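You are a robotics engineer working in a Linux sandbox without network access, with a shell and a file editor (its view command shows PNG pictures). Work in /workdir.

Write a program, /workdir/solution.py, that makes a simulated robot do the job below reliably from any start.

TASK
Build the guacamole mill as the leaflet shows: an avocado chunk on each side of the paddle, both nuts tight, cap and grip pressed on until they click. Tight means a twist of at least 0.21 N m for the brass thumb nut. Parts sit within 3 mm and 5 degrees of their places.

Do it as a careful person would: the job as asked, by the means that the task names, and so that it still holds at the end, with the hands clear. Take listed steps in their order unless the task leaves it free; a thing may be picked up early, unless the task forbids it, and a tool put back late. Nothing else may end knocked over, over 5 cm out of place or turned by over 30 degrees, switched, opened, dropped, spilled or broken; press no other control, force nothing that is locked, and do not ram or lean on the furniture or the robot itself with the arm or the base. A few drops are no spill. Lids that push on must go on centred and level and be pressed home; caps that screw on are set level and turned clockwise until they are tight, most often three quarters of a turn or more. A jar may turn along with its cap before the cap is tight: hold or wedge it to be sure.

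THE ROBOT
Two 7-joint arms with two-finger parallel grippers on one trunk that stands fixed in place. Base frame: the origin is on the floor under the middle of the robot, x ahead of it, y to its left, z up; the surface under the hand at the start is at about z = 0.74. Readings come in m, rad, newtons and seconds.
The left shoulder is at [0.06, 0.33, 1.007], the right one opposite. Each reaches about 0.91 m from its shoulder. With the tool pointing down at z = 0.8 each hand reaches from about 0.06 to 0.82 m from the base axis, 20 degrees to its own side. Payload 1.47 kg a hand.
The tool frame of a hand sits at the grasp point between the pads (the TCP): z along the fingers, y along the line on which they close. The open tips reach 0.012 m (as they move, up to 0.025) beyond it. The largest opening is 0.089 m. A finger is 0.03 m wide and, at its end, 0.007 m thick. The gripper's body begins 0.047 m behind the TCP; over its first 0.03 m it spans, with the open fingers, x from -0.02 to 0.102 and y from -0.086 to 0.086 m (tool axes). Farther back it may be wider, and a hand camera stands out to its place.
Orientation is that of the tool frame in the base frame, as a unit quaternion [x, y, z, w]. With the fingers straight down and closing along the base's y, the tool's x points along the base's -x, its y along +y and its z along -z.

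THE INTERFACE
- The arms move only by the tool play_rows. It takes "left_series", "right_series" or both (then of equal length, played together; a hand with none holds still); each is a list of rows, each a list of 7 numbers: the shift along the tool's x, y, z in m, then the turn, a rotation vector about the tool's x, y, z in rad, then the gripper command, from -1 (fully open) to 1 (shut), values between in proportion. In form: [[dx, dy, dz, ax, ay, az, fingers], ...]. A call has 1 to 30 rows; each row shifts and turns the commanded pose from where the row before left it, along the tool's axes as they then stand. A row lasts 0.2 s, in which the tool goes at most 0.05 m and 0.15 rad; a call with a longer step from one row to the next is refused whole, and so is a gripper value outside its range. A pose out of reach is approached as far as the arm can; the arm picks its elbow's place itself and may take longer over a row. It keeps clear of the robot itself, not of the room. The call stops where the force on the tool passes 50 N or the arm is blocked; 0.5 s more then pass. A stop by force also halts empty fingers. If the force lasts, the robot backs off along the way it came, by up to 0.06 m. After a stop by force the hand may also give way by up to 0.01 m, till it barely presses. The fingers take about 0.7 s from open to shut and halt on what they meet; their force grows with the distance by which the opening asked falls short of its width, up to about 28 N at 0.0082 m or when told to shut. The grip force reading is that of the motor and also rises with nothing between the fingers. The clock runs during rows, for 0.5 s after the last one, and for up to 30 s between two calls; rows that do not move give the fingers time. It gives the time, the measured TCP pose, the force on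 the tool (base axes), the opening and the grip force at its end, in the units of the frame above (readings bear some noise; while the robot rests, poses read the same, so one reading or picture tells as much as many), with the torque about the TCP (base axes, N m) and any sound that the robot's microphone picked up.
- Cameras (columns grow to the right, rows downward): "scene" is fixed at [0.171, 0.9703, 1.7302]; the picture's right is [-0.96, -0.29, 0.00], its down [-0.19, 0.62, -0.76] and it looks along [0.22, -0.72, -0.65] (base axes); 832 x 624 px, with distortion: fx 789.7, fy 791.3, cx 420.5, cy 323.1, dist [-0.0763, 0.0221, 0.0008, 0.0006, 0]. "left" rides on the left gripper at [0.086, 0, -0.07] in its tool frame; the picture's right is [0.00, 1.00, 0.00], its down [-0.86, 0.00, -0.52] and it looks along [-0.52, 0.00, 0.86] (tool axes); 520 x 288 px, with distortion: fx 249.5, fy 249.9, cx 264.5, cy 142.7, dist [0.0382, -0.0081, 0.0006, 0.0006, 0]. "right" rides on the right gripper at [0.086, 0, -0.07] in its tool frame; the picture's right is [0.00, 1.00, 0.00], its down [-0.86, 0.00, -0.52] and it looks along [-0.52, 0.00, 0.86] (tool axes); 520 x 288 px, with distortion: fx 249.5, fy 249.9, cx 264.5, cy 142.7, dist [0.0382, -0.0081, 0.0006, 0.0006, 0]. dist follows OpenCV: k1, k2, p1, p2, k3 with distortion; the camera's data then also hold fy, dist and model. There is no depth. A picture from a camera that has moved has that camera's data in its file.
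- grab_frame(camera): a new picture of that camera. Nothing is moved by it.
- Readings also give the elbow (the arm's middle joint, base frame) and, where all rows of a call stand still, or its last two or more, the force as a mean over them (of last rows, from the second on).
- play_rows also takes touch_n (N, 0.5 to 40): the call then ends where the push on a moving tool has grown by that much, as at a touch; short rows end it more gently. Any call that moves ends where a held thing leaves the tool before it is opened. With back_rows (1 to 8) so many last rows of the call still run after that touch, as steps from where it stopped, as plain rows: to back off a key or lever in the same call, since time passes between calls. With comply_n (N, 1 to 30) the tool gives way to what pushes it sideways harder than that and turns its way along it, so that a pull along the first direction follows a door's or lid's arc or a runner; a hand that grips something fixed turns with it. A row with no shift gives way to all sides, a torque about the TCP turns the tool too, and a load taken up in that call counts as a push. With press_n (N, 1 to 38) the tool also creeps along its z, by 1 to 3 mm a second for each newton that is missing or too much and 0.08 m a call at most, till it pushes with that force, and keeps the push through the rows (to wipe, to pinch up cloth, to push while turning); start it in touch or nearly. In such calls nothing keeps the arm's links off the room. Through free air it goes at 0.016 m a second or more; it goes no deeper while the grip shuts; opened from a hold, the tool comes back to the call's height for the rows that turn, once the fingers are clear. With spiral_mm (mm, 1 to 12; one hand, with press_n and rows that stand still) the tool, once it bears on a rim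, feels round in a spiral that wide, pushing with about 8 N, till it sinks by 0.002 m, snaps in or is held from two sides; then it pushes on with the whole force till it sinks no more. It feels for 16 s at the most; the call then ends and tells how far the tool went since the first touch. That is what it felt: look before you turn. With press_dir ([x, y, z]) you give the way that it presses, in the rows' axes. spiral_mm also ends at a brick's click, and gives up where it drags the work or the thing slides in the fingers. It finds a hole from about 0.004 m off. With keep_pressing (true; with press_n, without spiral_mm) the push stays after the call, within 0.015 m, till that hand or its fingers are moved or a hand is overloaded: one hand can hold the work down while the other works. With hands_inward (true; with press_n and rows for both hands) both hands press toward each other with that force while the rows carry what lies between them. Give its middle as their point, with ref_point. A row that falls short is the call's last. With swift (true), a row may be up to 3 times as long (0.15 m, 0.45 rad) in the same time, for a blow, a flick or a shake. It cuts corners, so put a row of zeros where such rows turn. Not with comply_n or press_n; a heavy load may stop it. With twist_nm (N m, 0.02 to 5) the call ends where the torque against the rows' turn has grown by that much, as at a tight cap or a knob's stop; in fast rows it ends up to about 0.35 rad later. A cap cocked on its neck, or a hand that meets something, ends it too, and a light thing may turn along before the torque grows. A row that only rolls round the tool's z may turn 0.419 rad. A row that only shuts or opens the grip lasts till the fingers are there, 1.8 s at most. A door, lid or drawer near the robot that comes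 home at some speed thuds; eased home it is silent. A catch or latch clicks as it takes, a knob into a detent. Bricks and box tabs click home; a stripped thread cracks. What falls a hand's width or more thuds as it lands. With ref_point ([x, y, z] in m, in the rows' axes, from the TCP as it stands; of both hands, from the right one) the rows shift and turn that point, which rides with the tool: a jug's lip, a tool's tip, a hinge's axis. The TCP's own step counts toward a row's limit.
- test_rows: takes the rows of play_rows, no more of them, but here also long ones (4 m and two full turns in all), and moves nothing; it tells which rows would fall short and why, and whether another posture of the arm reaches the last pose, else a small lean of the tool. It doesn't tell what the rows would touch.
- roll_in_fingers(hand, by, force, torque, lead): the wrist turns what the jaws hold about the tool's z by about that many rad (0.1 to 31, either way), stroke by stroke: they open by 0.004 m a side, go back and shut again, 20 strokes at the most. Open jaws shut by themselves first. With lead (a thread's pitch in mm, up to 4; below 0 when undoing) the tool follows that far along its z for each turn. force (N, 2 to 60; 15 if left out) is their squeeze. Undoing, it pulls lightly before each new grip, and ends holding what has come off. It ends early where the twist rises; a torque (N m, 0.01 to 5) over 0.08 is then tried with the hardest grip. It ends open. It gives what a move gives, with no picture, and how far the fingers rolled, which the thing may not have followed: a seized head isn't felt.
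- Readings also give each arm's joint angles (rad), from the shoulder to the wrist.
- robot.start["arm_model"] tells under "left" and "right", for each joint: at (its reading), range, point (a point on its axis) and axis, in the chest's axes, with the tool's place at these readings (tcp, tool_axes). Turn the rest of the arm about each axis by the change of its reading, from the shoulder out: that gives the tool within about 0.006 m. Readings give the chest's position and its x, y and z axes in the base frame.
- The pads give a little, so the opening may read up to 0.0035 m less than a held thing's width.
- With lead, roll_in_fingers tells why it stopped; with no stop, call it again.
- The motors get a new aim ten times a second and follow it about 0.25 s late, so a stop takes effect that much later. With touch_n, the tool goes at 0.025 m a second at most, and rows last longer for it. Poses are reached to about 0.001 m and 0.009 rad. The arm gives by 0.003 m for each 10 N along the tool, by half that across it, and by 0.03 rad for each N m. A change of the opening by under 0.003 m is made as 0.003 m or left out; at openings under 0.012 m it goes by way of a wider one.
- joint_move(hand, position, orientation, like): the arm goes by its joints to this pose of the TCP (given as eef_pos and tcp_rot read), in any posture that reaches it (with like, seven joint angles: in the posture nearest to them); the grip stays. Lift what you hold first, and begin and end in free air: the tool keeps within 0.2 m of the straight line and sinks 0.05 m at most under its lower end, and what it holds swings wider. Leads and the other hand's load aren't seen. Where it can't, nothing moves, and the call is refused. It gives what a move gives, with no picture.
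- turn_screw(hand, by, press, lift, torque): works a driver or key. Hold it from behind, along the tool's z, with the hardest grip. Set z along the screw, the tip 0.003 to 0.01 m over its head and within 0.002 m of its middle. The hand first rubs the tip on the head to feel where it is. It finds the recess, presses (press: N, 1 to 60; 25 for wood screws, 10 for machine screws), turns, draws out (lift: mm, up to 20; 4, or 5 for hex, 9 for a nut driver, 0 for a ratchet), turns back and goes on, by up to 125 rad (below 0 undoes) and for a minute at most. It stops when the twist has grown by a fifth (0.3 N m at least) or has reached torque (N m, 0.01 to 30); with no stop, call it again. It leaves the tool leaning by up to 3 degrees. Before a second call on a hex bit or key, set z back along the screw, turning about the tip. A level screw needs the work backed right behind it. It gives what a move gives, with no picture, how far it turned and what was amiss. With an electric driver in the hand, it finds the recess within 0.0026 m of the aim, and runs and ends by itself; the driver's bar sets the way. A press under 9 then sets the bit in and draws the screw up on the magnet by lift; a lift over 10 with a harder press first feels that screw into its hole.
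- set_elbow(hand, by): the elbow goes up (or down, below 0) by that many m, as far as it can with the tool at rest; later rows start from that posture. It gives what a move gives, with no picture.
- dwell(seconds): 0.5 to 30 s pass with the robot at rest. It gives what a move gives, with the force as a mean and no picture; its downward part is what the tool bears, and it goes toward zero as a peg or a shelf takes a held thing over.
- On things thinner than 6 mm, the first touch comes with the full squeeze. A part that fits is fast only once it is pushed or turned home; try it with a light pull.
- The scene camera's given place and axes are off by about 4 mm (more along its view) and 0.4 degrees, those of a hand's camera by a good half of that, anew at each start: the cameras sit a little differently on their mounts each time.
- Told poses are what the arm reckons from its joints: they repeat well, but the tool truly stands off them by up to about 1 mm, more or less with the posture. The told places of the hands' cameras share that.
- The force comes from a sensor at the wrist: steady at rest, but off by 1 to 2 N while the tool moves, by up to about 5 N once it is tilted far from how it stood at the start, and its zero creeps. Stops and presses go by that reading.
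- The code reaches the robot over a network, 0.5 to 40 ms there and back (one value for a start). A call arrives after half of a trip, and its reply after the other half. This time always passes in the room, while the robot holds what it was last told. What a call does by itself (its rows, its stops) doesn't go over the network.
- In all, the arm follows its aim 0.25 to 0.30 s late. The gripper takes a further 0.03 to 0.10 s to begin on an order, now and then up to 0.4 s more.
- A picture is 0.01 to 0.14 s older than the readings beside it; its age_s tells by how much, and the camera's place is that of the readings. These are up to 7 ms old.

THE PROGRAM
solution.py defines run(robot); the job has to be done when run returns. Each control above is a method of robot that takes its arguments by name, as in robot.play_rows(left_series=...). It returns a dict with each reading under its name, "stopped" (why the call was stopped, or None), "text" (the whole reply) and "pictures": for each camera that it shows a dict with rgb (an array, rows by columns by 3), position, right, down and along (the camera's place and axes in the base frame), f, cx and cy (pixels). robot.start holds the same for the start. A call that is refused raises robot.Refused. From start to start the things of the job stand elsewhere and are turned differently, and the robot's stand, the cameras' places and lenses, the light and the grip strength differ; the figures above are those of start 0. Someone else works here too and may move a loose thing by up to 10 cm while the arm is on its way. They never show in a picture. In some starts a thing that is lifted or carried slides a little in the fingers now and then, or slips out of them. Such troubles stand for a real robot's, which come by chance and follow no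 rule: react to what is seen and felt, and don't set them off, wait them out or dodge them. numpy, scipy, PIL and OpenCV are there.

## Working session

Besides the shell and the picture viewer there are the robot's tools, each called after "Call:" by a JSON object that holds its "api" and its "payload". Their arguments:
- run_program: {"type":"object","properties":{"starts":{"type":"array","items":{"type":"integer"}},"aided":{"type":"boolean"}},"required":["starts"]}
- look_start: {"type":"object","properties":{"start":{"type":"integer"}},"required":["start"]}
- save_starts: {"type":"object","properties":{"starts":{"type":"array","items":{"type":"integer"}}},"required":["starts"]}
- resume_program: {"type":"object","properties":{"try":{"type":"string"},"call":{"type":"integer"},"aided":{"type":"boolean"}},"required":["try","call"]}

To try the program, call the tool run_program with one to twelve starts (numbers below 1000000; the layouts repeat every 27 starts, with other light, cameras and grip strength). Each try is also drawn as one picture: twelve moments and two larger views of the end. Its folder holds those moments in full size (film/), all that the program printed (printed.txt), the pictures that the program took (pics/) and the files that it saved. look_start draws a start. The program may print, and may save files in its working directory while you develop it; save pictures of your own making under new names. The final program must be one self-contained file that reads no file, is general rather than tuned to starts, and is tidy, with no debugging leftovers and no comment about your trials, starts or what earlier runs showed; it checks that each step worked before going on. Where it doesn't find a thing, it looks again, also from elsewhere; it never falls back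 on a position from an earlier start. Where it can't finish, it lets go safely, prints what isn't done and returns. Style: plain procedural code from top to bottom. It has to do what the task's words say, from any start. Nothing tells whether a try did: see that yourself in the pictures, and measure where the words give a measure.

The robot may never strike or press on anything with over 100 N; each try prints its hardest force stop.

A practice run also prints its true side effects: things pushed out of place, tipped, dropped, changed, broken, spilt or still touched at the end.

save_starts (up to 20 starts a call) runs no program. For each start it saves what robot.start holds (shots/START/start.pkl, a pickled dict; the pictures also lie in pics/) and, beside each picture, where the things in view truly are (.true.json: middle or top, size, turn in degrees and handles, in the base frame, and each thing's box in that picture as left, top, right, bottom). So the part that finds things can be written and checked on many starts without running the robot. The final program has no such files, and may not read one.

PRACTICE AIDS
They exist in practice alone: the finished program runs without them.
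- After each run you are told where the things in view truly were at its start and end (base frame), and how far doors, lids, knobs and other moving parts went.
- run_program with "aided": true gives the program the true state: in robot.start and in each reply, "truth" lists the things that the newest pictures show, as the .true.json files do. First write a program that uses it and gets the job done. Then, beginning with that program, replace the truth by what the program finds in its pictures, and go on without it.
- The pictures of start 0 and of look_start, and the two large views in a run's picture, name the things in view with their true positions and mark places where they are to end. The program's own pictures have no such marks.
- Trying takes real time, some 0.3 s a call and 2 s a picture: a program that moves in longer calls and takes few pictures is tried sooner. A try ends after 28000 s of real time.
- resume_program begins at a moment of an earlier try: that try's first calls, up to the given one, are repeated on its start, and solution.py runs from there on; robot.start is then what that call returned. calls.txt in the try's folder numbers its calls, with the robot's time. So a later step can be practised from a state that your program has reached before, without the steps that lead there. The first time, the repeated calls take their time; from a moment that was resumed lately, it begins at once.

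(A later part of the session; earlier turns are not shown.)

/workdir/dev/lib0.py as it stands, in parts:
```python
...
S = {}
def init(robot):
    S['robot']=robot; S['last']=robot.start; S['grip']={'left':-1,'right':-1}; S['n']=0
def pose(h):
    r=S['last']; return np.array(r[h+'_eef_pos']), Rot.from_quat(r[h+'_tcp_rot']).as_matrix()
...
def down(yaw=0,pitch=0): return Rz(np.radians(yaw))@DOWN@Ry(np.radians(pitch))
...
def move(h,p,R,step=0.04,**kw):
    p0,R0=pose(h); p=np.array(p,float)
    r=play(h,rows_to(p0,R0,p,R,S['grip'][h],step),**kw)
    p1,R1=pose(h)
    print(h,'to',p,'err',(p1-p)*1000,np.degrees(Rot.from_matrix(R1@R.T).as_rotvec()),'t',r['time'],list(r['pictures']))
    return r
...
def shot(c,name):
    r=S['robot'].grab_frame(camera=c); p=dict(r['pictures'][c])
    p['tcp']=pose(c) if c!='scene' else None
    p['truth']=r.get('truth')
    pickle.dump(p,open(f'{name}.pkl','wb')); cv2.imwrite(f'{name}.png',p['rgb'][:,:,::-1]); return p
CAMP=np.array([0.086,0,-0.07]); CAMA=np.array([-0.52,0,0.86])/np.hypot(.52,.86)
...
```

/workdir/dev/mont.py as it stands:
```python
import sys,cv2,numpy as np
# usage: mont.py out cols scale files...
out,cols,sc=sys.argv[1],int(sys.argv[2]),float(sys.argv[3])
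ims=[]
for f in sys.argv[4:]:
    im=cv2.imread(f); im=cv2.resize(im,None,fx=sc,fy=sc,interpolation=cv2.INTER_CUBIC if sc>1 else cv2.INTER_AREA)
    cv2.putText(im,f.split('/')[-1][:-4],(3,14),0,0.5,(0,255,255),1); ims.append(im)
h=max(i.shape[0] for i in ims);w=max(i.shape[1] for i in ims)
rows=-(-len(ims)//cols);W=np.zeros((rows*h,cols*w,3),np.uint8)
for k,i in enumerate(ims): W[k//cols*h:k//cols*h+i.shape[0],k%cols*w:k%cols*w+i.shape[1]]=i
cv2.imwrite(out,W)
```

View /workdir/m.png

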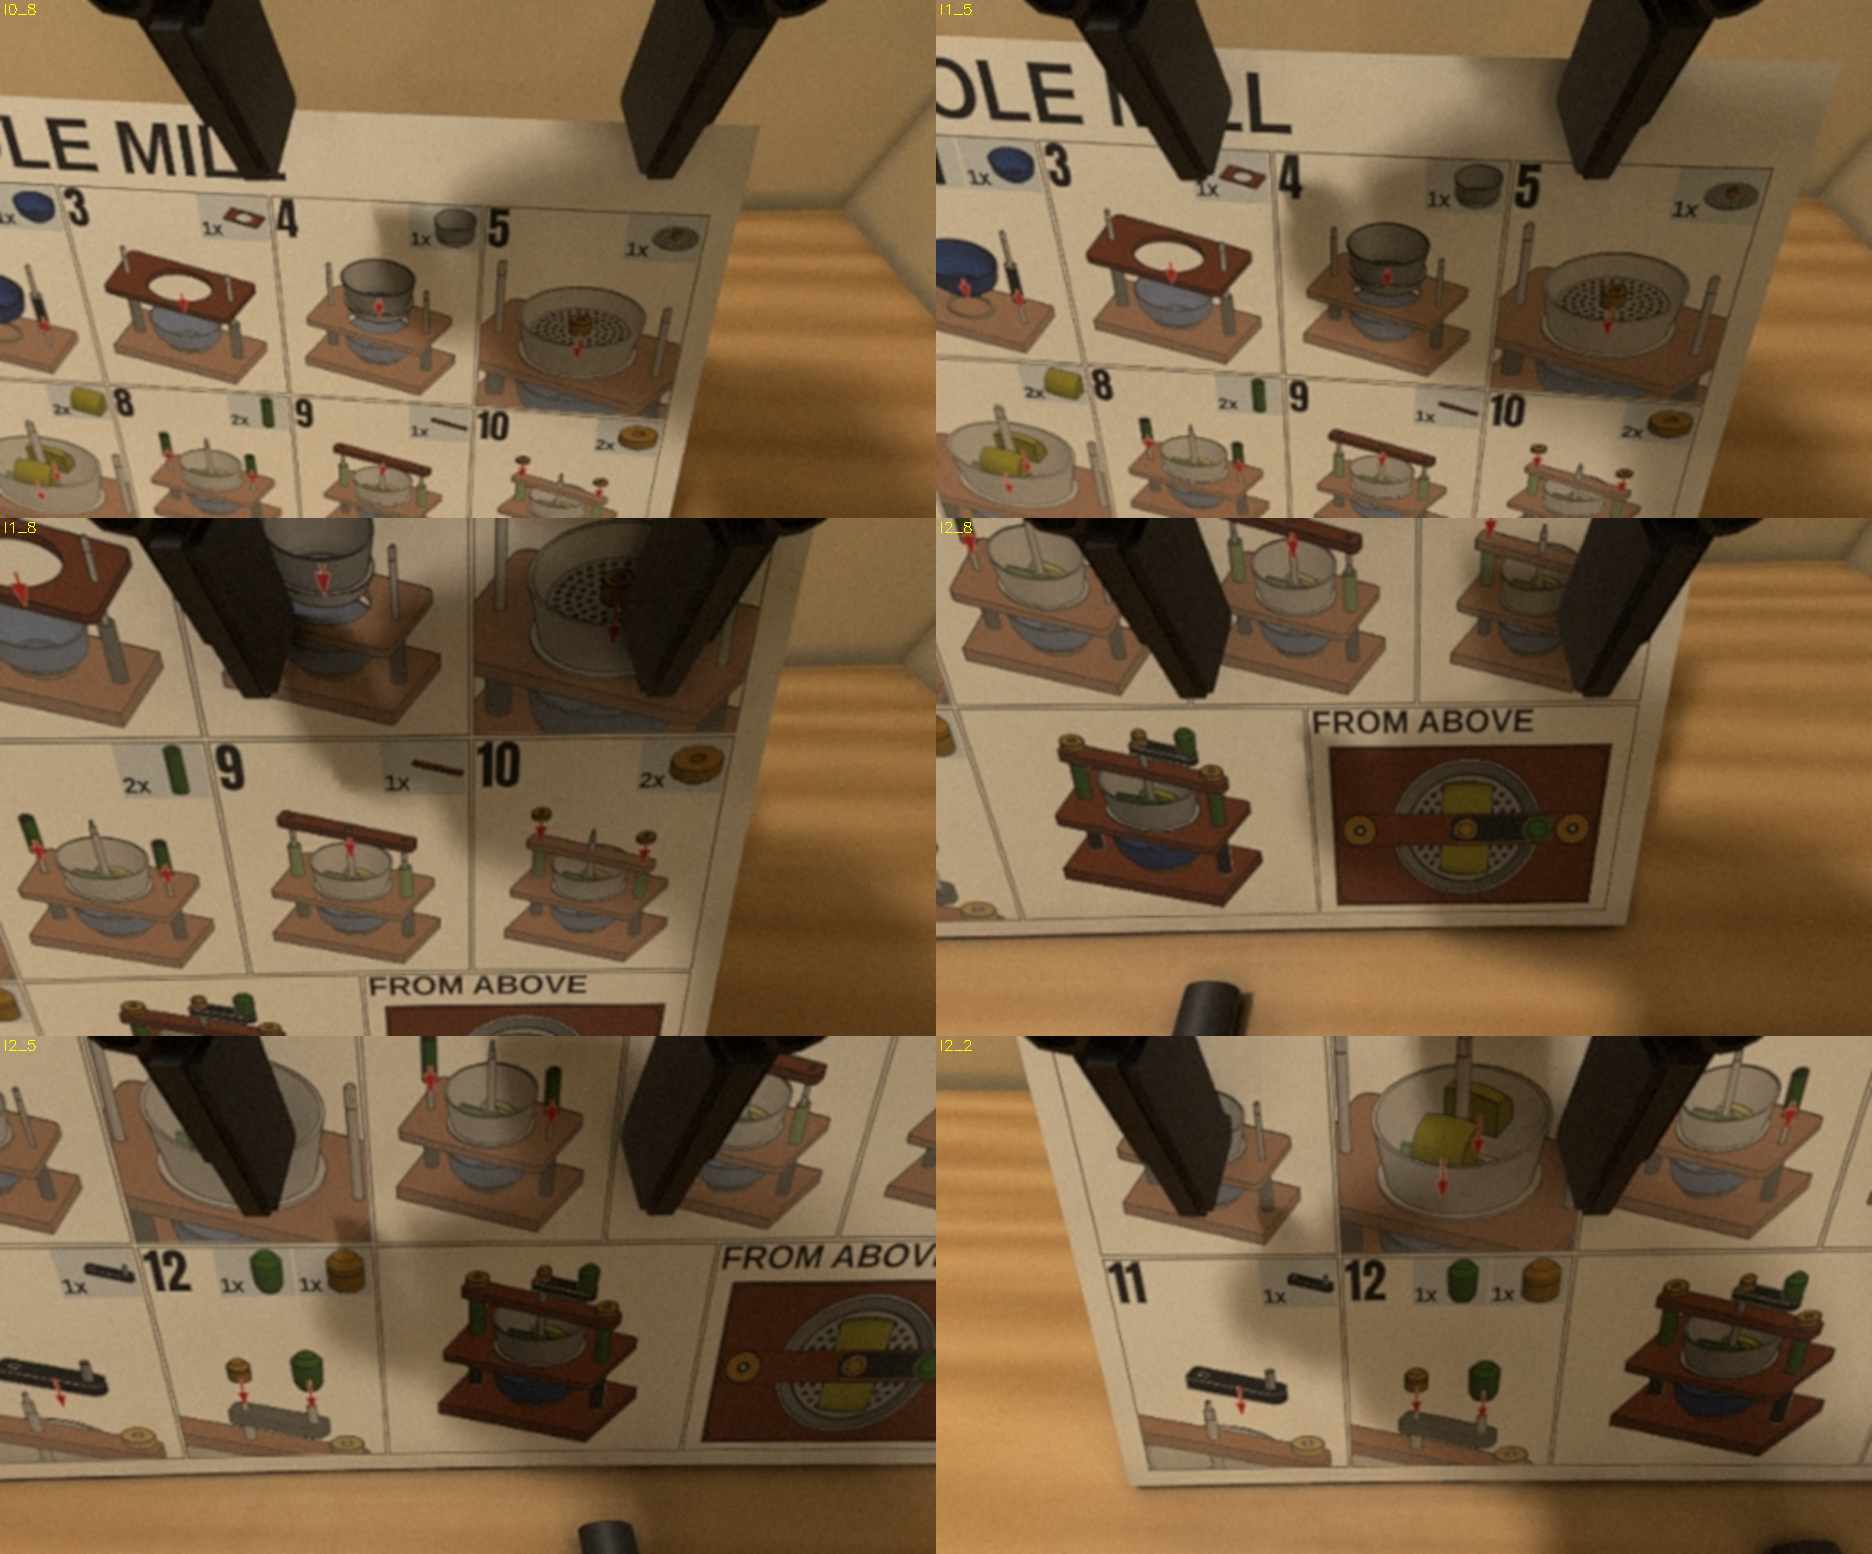

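```bash
cd /workdir; cat > dev/kin.py <<'E'
import numpy as np, pickle
from scipy.spatial.transform import Rotation as Rot
np.set_printoptions(precision=4, suppress=True, linewidth=160)
def rod(a,t):
    K=np.array([[0,-a[2],a[1]],[a[2],0,-a[0]],[-a[1],a[0],0]]); return np.eye(3)+np.sin(t)*K+(1-np.cos(t))*K@K
def fk(m,q,chest=np.array([0,0,1.007])):
    R=np.eye(3);t=np.zeros(3);P=[];A=[]
    for i in range(7):
        a=np.array(m['axis'][i]);a/=np.linalg.norm(a);p=np.array(m['point'][i])
        P.append(R@p+t+chest);A.append(R@a)
        Ri=rod(a,q[i]-m['at'][i]); t=R@(p-Ri@p)+t; R=R@Ri
    return R@np.array(m['tcp'])+t+chest, R@np.array(m['tool_axes']).T, np.array(P),np.array(A)
def ik(m,p,R,q0,it=100):
    q=np.array(q0,float);rg=np.array(m['range'])
    for k in range(it):
        x,Rx,P,A=fk(m,q)
        e=np.r_[p-x,0.3*Rot.from_matrix(R@Rx.T).as_rotvec()]
        if np.linalg.norm(e)<2e-4: break
        J=np.r_[np.cross(A,x-P).T,0.3*A.T]
        dq=J.T@np.linalg.solve(J@J.T+1e-4*np.eye(6),e)
        q=np.clip(q+dq*min(1,0.3/np.abs(dq).max()),rg[:,0],rg[:,1])
    return q,np.linalg.norm(e)
if __name__=='__main__':
    st=pickle.load(open('shots/4/start.pkl','rb'))
    m=st['arm_model']['right']
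    x,R,P,A=fk(m,np.zeros(7));print(x,R,P,A,sep='\n')
    x,R,P,A=fk(st['arm_model']['left'],np.zeros(7));print(x,R,P,A,sep='\n')
    for pitch in [0,-15,-30,-45,-60,-90]:
      o=[]
      for z in [0.76,0.8,0.9,0.95,1.0,1.05,1.1]:
        q=np.array(m['at']);best=0
        for d in np.arange(0.3,1.0,0.005):
            R=np.diag([-1.,1,-1])@Rot.from_euler('y',pitch,degrees=True).as_matrix()
            q,e=ik(m,np.array([0.06+d,-0.33,z]),R,q)
            if e<1e-3:best=d
            elif best: break
        o.append((z,round(float(best),3)))
      print(pitch,o)
    for s in range(12):
        st=pickle.load(open(f'shots/{s}/start.pkl','rb')); print(st['left_joint angles'],st['right_joint angles'])
E
python3 dev/kin.py
```

```text
[-0.0412 -0.3301  1.8893]
[[-1.     -0.     -0.0001]
 [ 0.     -1.     -0.    ]
 [-0.0001 -0.      1.    ]]
[[ 0.06   -0.33    1.007 ]
 [ 0.06   -0.33    1.007 ]
 [ 0.06   -0.33    1.3   ]
 [ 0.1125 -0.3301  1.3   ]
 [ 0.035  -0.33    1.6425]
 [ 0.035  -0.33    1.6425]
 [-0.0411 -0.33    1.7395]]
[[ 0.      0.      1.    ]
 [-0.      1.      0.    ]
 [ 0.      0.0001  1.    ]
 [ 0.      1.      0.    ]
 [ 0.     -0.0001  1.    ]
 [ 0.      1.      0.0001]
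 [-0.0001 -0.      1.    ]]
[-0.0409  0.3299  1.8893]
[[-1.     -0.0001  0.0001]
 [ 0.0001 -1.     -0.    ]
 [ 0.0001 -0.      1.    ]]
[[ 0.06    0.33    1.007 ]
 [ 0.06    0.33    1.007 ]
 [ 0.06    0.33    1.3   ]
 [ 0.1125  0.33    1.3   ]
 [ 0.0351  0.33    1.6425]
 [ 0.0351  0.33    1.6425]
 [-0.0409  0.3299  1.7395]]
[[ 0.      0.     -1.    ]
 [ 0.0001  1.      0.    ]
 [-0.     -0.     -1.    ]
 [ 0.0002  1.      0.    ]
 [-0.0001  0.     -1.    ]
 [ 0.0001  1.     -0.    ]
 [-0.0001  0.     -1.    ]]
0 [(0.76, 0.725), (0.8, 0.72), (0.9, 0.71), (0.95, 0.695), (1.0, 0.675), (1.05, 0.655), (1.1, 0.625)]
-15 [(0.76, 0.785), (0.8, 0.785), (0.9, 0.775), (0.95, 0.765), (1.0, 0.75), (1.05, 0.73), (1.1, 0.705)]
-30 [(0.76, 0.83), (0.8, 0.835), (0.9, 0.83), (0.95, 0.825), (1.0, 0.815), (1.05, 0.8), (1.1, 0.78)]
-45 [(0.76, 0.86), (0.8, 0.87), (0.9, 0.875), (0.95, 0.87), (1.0, 0.865), (1.05, 0.855), (1.1, 0.84)]
-60 [(0.76, 0.87), (0.8, 0.88), (0.9, 0.825), (0.95, 0.0), (1.0, 0.895), (1.05, 0.89), (1.1, 0.88)]
-90 [(0.76, 0.0), (0.8, 0.0), (0.9, 0.0), (0.95, 0.0), (1.0, 0.0), (1.05, 0.89), (1.1, 0.0)]
[0.464, 0.136, 0.234, 1.55, -0.033, 1.457, -2.443] [-1.025, -0.717, 0.592, 2.128, 0.374, 1.635, 2.609]
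[0.737, -0.248, -0.073, 1.991, -0.017, 1.396, -2.471] [-1.138, -0.689, 0.885, 2.211, 0.52, 1.433, 2.681]
[0.675, -0.335, -0.271, 2.155, -0.091, 1.311, -2.698] [1.452, -0.482, -0.852, 2.061, -0.361, 1.421, -2.426]
[0.569, -0.168, 0.122, 1.969, 0.021, 1.337, -2.456] [1.253, -0.525, -1.033, 2.145, -0.461, 1.314, -2.73]
[0.475, -0.122, 0.028, 1.927, 0.003, 1.337, -2.639] [1.37, -0.607, -0.789, 2.121, -0.417, 1.485, -2.426]
[0.639, -0.18, 0.049, 1.906, 0.01, 1.415, -2.456] [1.278, -0.892, -0.677, 2.169, -0.51, 1.716, -2.412]
[0.445, 0.173, 0.286, 1.552, -0.049, 1.422, -2.409] [-1.136, -0.492, 0.618, 2.21, 0.284, 1.353, 2.503]
[1.052, -0.335, -0.365, 2.016, -0.119, 1.442, -2.416] [-1.121, -0.667, 0.845, 2.138, 0.482, 1.494, 2.705]
[0.504, 0.005, 0.082, 1.934, 0.0, 1.203, -2.555] [1.115, -0.658, -0.82, 2.229, -0.468, 1.419, -2.649]
[0.492, -0.044, 0.066, 1.866, 0.003, 1.319, -2.583] [1.269, -0.44, -0.995, 2.147, -0.384, 1.267, -2.702]
[0.387, 0.08, 0.246, 1.918, -0.021, 1.141, -2.499] [1.222, -0.431, -1.03, 2.059, -0.377, 1.332, -2.812]
[0.702, -0.159, -0.216, 2.101, -0.037, 1.196, -2.639] [1.278, -0.787, -0.7, 2.161, -0.475, 1.628, -2.431]
```

```bash
cd /workdir; cat > dev/e1.py <<'E'
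def view(h,name,t,dist,yaw,pitch=0,up=True):
    R=down(yaw,pitch); cam=np.array(t)-R@CAMA*dist; p=cam-R@CAMP
    p0,R0=pose(h)
    if up:
        move(h,[p0[0],p0[1],max(p0[2],0.99)],R0)
        move(h,[p[0],p[1],max(p[2],0.99)],R)
    move(h,p,R); r=shot(h,name); print(name,S['last'][h+'_joint angles'])
    for t in r['truth'] or []:
        if t['name'] not in S: S[t['name']]=1; print(t)
def run(robot):
    init(robot)
    move('left',[0.35,0.42,1.05],down(60))
    view('right','a_cap',[0.275,-0.12,0.76],0.15,0)
    view('right','b_nut',[0.253,-0.279,0.76],0.15,-30)
    view('right','c_chunk',[0.335,-0.2,0.765],0.16,-90)
    view('right','d_paddle',[0.38,-0.345,0.81],0.24,0,-20)
    view('right','e_paddletop',[0.38,-0.345,0.86],0.15,0,-10)
    view('right','f_paddle',[0.38,-0.345,0.79],0.24,-90,0)
    view('right','g_crank',[0.28,0.069,0.77],0.16,0,0)
    view('right','h_bridge',[0.345,0.0,0.77],0.17,0,0)
    view('right','i_rod',[0.468,-0.092,0.94],0.15,0,-20)
    move('right',[0.35,-0.35,1.05],down(0))
    view('left','j_sieve',[0.282,0.202,0.76],0.16,20)
    view('left','k_hopper',[0.282,0.384,0.78],0.2,20)
    view('left','l_deck',[0.485,0.29,0.77],0.2,20)
    view('left','m_hopper',[0.282,0.384,0.78],0.22,0,-35)
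    view('left','n_leaf',[0.83,0.10,0.89],0.2,0,-25)
    view('left','o_leaf',[0.78,0.12,0.85],0.2,0,-15,up=False)
E
cat dev/lib0.py dev/e1.py > solution.py
```

```text
(no output)
```

Call:
{"api": "run_program", "payload": {"starts": [4], "aided": true}}

```text
start 4: the program ran to its end; ended at 75 s after 60 calls; force stops 0; side effects: pressed on wallx- with the arm or base; picture: runs/006_start4/film.png
truly, at the start (base frame, m): mill base middle [0.465, 0.0, 0.852], turned -90.0 degrees; little blue bowl middle [0.499, -0.225, 0.78], turned 171.0 degrees; long spacer middle [0.608, -0.086, 0.755], turned 77.0 degrees; short spacer middle [0.562, -0.345, 0.782], turned -66.0 degrees; long spacer middle [0.315, -0.42, 0.789], turned 37.0 degrees; short spacer middle [0.517, -0.473, 0.749], turned -177.0 degrees; hopper deck middle [0.485, 0.29, 0.767], turned -90.0 degrees; steel hopper middle [0.282, 0.384, 0.785], turned 52.0 degrees; sieve disc middle [0.282, 0.202, 0.761], turned -104.0 degrees; mashing paddle middle [0.38, -0.345, 0.816], turned -90.0 degrees; peeled avocado chunk middle [0.372, -0.2, 0.766], turned -90.0 degrees; peeled avocado chunk middle [0.302, -0.2, 0.766], turned -90.0 degrees; bearing bridge middle [0.345, 0.0, 0.768], turned -90.0 degrees; black crank middle [0.28, 0.069, 0.777], turned -90.0 degrees; brass thumb nut middle [0.253, -0.279, 0.759], turned -150.0 degrees; brass thumb nut middle [0.444, -0.405, 0.759], turned -118.0 degrees
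truly, at the end (base frame, m): mill base middle [0.465, 0.0, 0.852], turned -90.0 degrees; little blue bowl middle [0.499, -0.225, 0.78], turned 171.0 degrees; long spacer middle [0.608, -0.086, 0.753], turned 75.0 degrees; short spacer middle [0.562, -0.345, 0.782], turned -66.0 degrees; long spacer middle [0.315, -0.42, 0.789], turned 37.0 degrees; short spacer middle [0.517, -0.473, 0.749], turned -177.0 degrees; hopper deck middle [0.485, 0.29, 0.767], turned -90.0 degrees; steel hopper middle [0.282, 0.384, 0.785], turned 52.0 degrees; sieve disc middle [0.282, 0.202, 0.761], turned -104.0 degrees; mashing paddle middle [0.38, -0.345, 0.816], turned -90.0 degrees; peeled avocado chunk middle [0.372, -0.2, 0.766], turned -90.0 degrees; peeled avocado chunk middle [0.302, -0.2, 0.766], turned -90.0 degrees; bearing bridge middle [0.345, 0.0, 0.768], turned -90.0 degrees; black crank middle [0.28, 0.069, 0.777], turned -90.0 degrees; brass thumb nut middle [0.444, -0.405, 0.759], turned -118.0 degrees; brass shaft cap middle [0.296, -0.135, 0.761], turned 82.0 degrees
rr [0.5613 0.3    0.9   ] [-0.1146  0.      0.1146] t 44.8 []
right to [0.343  0.     0.8455] err [-0.1387  0.4    -0.6744] [-0.2292  0.1146  0.1146] t 46.1 []
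h_bridge [0.869, 0.073, -0.007, 2.339, -0.002, 0.735, -2.279]
right to [0.3429 0.0004 0.99  ] err [-0.9 -1.1  1. ] [ 0.2294 -0.229   0.0002] t 47.5 []
right to [ 0.4559 -0.092   0.9977] err [ 0.5789  0.1    -0.9088] [-0.0199  0.1898  0.1129] t 48.9 []
right to [ 0.4559 -0.092   0.9977] err [-0.5211 -0.5    -0.1088] [ 0.2258 -0.2816  0.0398] t 49.7 []
i_rod [0.84, -0.253, -0.209, 2.307, -0.353, 0.819, -2.304]
right to [ 0.35 -0.35  1.05] err [-1.2  0.7  0.1] [ 0.1146  0.     -0.3438] t 51.9 []
left to [0.3501 0.4188 1.0504] err [-0.1  0.1  0.1] [ 0.0993  0.0571 -0.    ] t 52.7 []
left to [0.285  0.2031 0.99  ] err [-0.6191  0.0011  0.    ] [ 0.3583 -0.0531  0.1487] t 54.6 []
left to [0.285  0.2031 0.8269] err [-0.2191 -1.2989  0.3829] [-0.1526  0.2058  0.0359] t 56.2 []
j_sieve [0.471, -0.503, 0.054, 2.953, 0.047, 0.691, -2.311]
left to [0.2848 0.2018 0.99  ] err [-0.1  1.2 -0.7] [-0.1858 -0.2655  0.0007] t 57.8 []
left to [0.2656 0.378  0.99  ] err [0.4295 0.2798 0.6   ] [-0.4713  0.0333 -0.1898] t 59.3 []
left to [0.2656 0.378  0.8811] err [0.2295 0.3798 0.0536] [ 0.2788  0.3982 -0.077 ] t 60.5 []
k_hopper [0.182, -0.981, -0.436, 2.978, -0.403, 1.14, -2.688]
left to [0.2658 0.3784 0.99  ] err [-0.6  0.   0. ] [ 0.1522 -0.2056 -0.1139] t 61.9 []
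left to [0.4686 0.284  0.99  ] err [ 0.5295  0.5798 -0.1   ] [-0.073  -0.2456 -0.077 ] t 64.0 []
left to [0.4686 0.284  0.8711] err [-1.0705 -0.1202  0.8536] [0.0731 0.2457 0.3944] t 65.2 []
l_deck [0.464, -0.061, -0.351, 2.4, -0.03, 0.803, -2.651]
left to [0.4675 0.2839 0.99  ] err [-0.2  0.  -1.7] [-0.0722 -0.2459 -0.    ] t 66.4 []
left to [0.1914 0.384  0.99  ] err [ 77.5306 -27.3      0.    ] [-1.7325  9.6489  5.1129] t 68.2 []
left to [0.1914 0.384  0.8609] err [ 76.1306 -26.6    128.9902] [-1.7325  9.6489  5.1129] t 69.0 []
m_hopper [0.284, -1.639, -0.279, 2.993, -0.41, 1.358, -2.801]
left to [0.2675 0.3574 0.99  ] err [ 0.  -0.2 -0.1] [0. 0. 0.] t 69.8 []
left to [0.7714 0.1    0.99  ] err [1.1921 0.5    0.2   ] [ 0.3357 -0.07    0.0744] t 73.3 []
left to [0.7714 0.1    0.9743] err [-1.0079 -1.5     3.7192] [-0.6711 -0.2937 -0.1488] t 74.1 []
n_leaf [0.515, 0.705, -0.262, 1.183, 0.045, 0.846, -2.815]
left to [0.7369 0.12   0.9432] err [ 0.0667  1.3    -3.4748] [0.5379 0.1816 0.3019] t 75.3 []
o_leaf [0.473, 0.698, -0.229, 1.218, 0.07, 0.993, -2.854]
```

```bash
cd /workdir; grep -E "^\{|^[a-z]_|STOP" runs/006_start4/printed.txt; python3 dev/mont.py m.png 2 1.8 runs/006_start4/[a-h]_*.png;  python3 dev/mont.py m2.png 2 1.8 runs/006_start4/[i-o]_*.png
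```

```text
a_cap [1.452, -0.354, -0.764, 2.794, -0.403, 0.649, -2.094]
{'name': 'mill base', 'centre': [0.465, 0.0, 0.852], 'size': [0.23, 0.15, 0.199], 'yaw': -90.0, 'tilt': 0, 'foot_top_z': [0.752, 0.951]}
{'name': 'little blue bowl', 'centre': [0.499, -0.225, 0.78], 'size': [0.126, 0.123, 0.056], 'yaw': 171.0, 'tilt': 0, 'foot_top_z': [0.752, 0.808]}
{'name': 'long spacer', 'centre': [0.608, -0.086, 0.755], 'size': [0.02, 0.02, 0.075], 'yaw': 77.0, 'tilt': 85, 'foot_top_z': [0.739, 0.772]}
{'name': 'short spacer', 'centre': [0.562, -0.345, 0.782], 'size': [0.02, 0.02, 0.06], 'yaw': -66.0, 'tilt': 0, 'foot_top_z': [0.752, 0.812]}
{'name': 'hopper deck', 'centre': [0.485, 0.29, 0.767], 'size': [0.224, 0.144, 0.012], 'yaw': -90.0, 'tilt': 0, 'foot_top_z': [0.761, 0.773]}
{'name': 'steel hopper', 'centre': [0.282, 0.384, 0.785], 'size': [0.128, 0.128, 0.066], 'yaw': 52.0, 'tilt': 0, 'foot_top_z': [0.752, 0.818]}
{'name': 'sieve disc', 'centre': [0.282, 0.202, 0.761], 'size': [0.1, 0.1, 0.019], 'yaw': -104.0, 'tilt': 0, 'foot_top_z': [0.752, 0.771]}
{'name': 'mashing paddle', 'centre': [0.38, -0.345, 0.816], 'size': [0.094, 0.022, 0.128], 'yaw': -90.0, 'tilt': 0, 'foot_top_z': [0.752, 0.88]}
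{'name': 'peeled avocado chunk', 'centre': [0.372, -0.2, 0.766], 'size': [0.042, 0.029, 0.029], 'yaw': -90.0, 'tilt': 0, 'foot_top_z': [0.752, 0.781]}
{'name': 'bearing bridge', 'centre': [0.345, 0.0, 0.768], 'size': [0.22, 0.03, 0.014], 'yaw': -90.0, 'tilt': 0, 'foot_top_z': [0.761, 0.775]}
{'name': 'black crank', 'centre': [0.28, 0.069, 0.777], 'size': [0.088, 0.024, 0.032], 'yaw': -90.0, 'tilt': 0, 'foot_top_z': [0.761, 0.793]}
{'name': 'brass thumb nut', 'centre': [0.253, -0.279, 0.759], 'size': [0.03, 0.03, 0.014], 'yaw': -150.0, 'tilt': 0, 'foot_top_z': [0.752, 0.766]}
STOP stopped in row 3 (right hand): the arm was blocked (forearm on something outside); the commanded pose is now the measured one
STOP stopped in row 3 (right hand): the arm was blocked (forearm on something outside); the commanded pose is now the measured one
b_nut [1.182, -0.801, -0.429, 2.628, -0.321, 1.281, -2.026]
c_chunk [0.777, -0.346, -0.374, 2.8, -0.208, 0.681, -0.984]
STOP stopped in row 7 (right hand): the arm was blocked (forearm on something outside); the commanded pose is now the measured one
STOP stopped in row 3 (right hand): the arm was blocked (forearm on something outside); the commanded pose is now the measured one
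d_paddle [0.71, -0.941, -0.295, 2.723, -0.422, 1.257, -1.721]
STOP stopped in row 4 (right hand): the arm was blocked (forearm on something outside); the commanded pose is now the measured one
STOP stopped in row 4 (right hand): the arm was blocked; the commanded pose is now the measured one
e_paddletop [0.684, -0.826, -0.658, 2.751, -0.627, 1.018, -2.578]
f_paddle [0.447, -0.497, -0.353, 2.606, -0.195, 1.021, -1.333]
g_crank [1.011, 0.152, 0.052, 2.262, -0.007, 0.728, -2.07]
h_bridge [0.869, 0.073, -0.007, 2.339, -0.002, 0.735, -2.279]
i_rod [0.84, -0.253, -0.209, 2.307, -0.353, 0.819, -2.304]
j_sieve [0.471, -0.503, 0.054, 2.953, 0.047, 0.691, -2.311]
k_hopper [0.182, -0.981, -0.436, 2.978, -0.403, 1.14, -2.688]
l_deck [0.464, -0.061, -0.351, 2.4, -0.03, 0.803, -2.651]
m_hopper [0.284, -1.639, -0.279, 2.993, -0.41, 1.358, -2.801]
n_leaf [0.515, 0.705, -0.262, 1.183, 0.045, 0.846, -2.815]
o_leaf [0.473, 0.698, -0.229, 1.218, 0.07, 0.993, -2.854]
```

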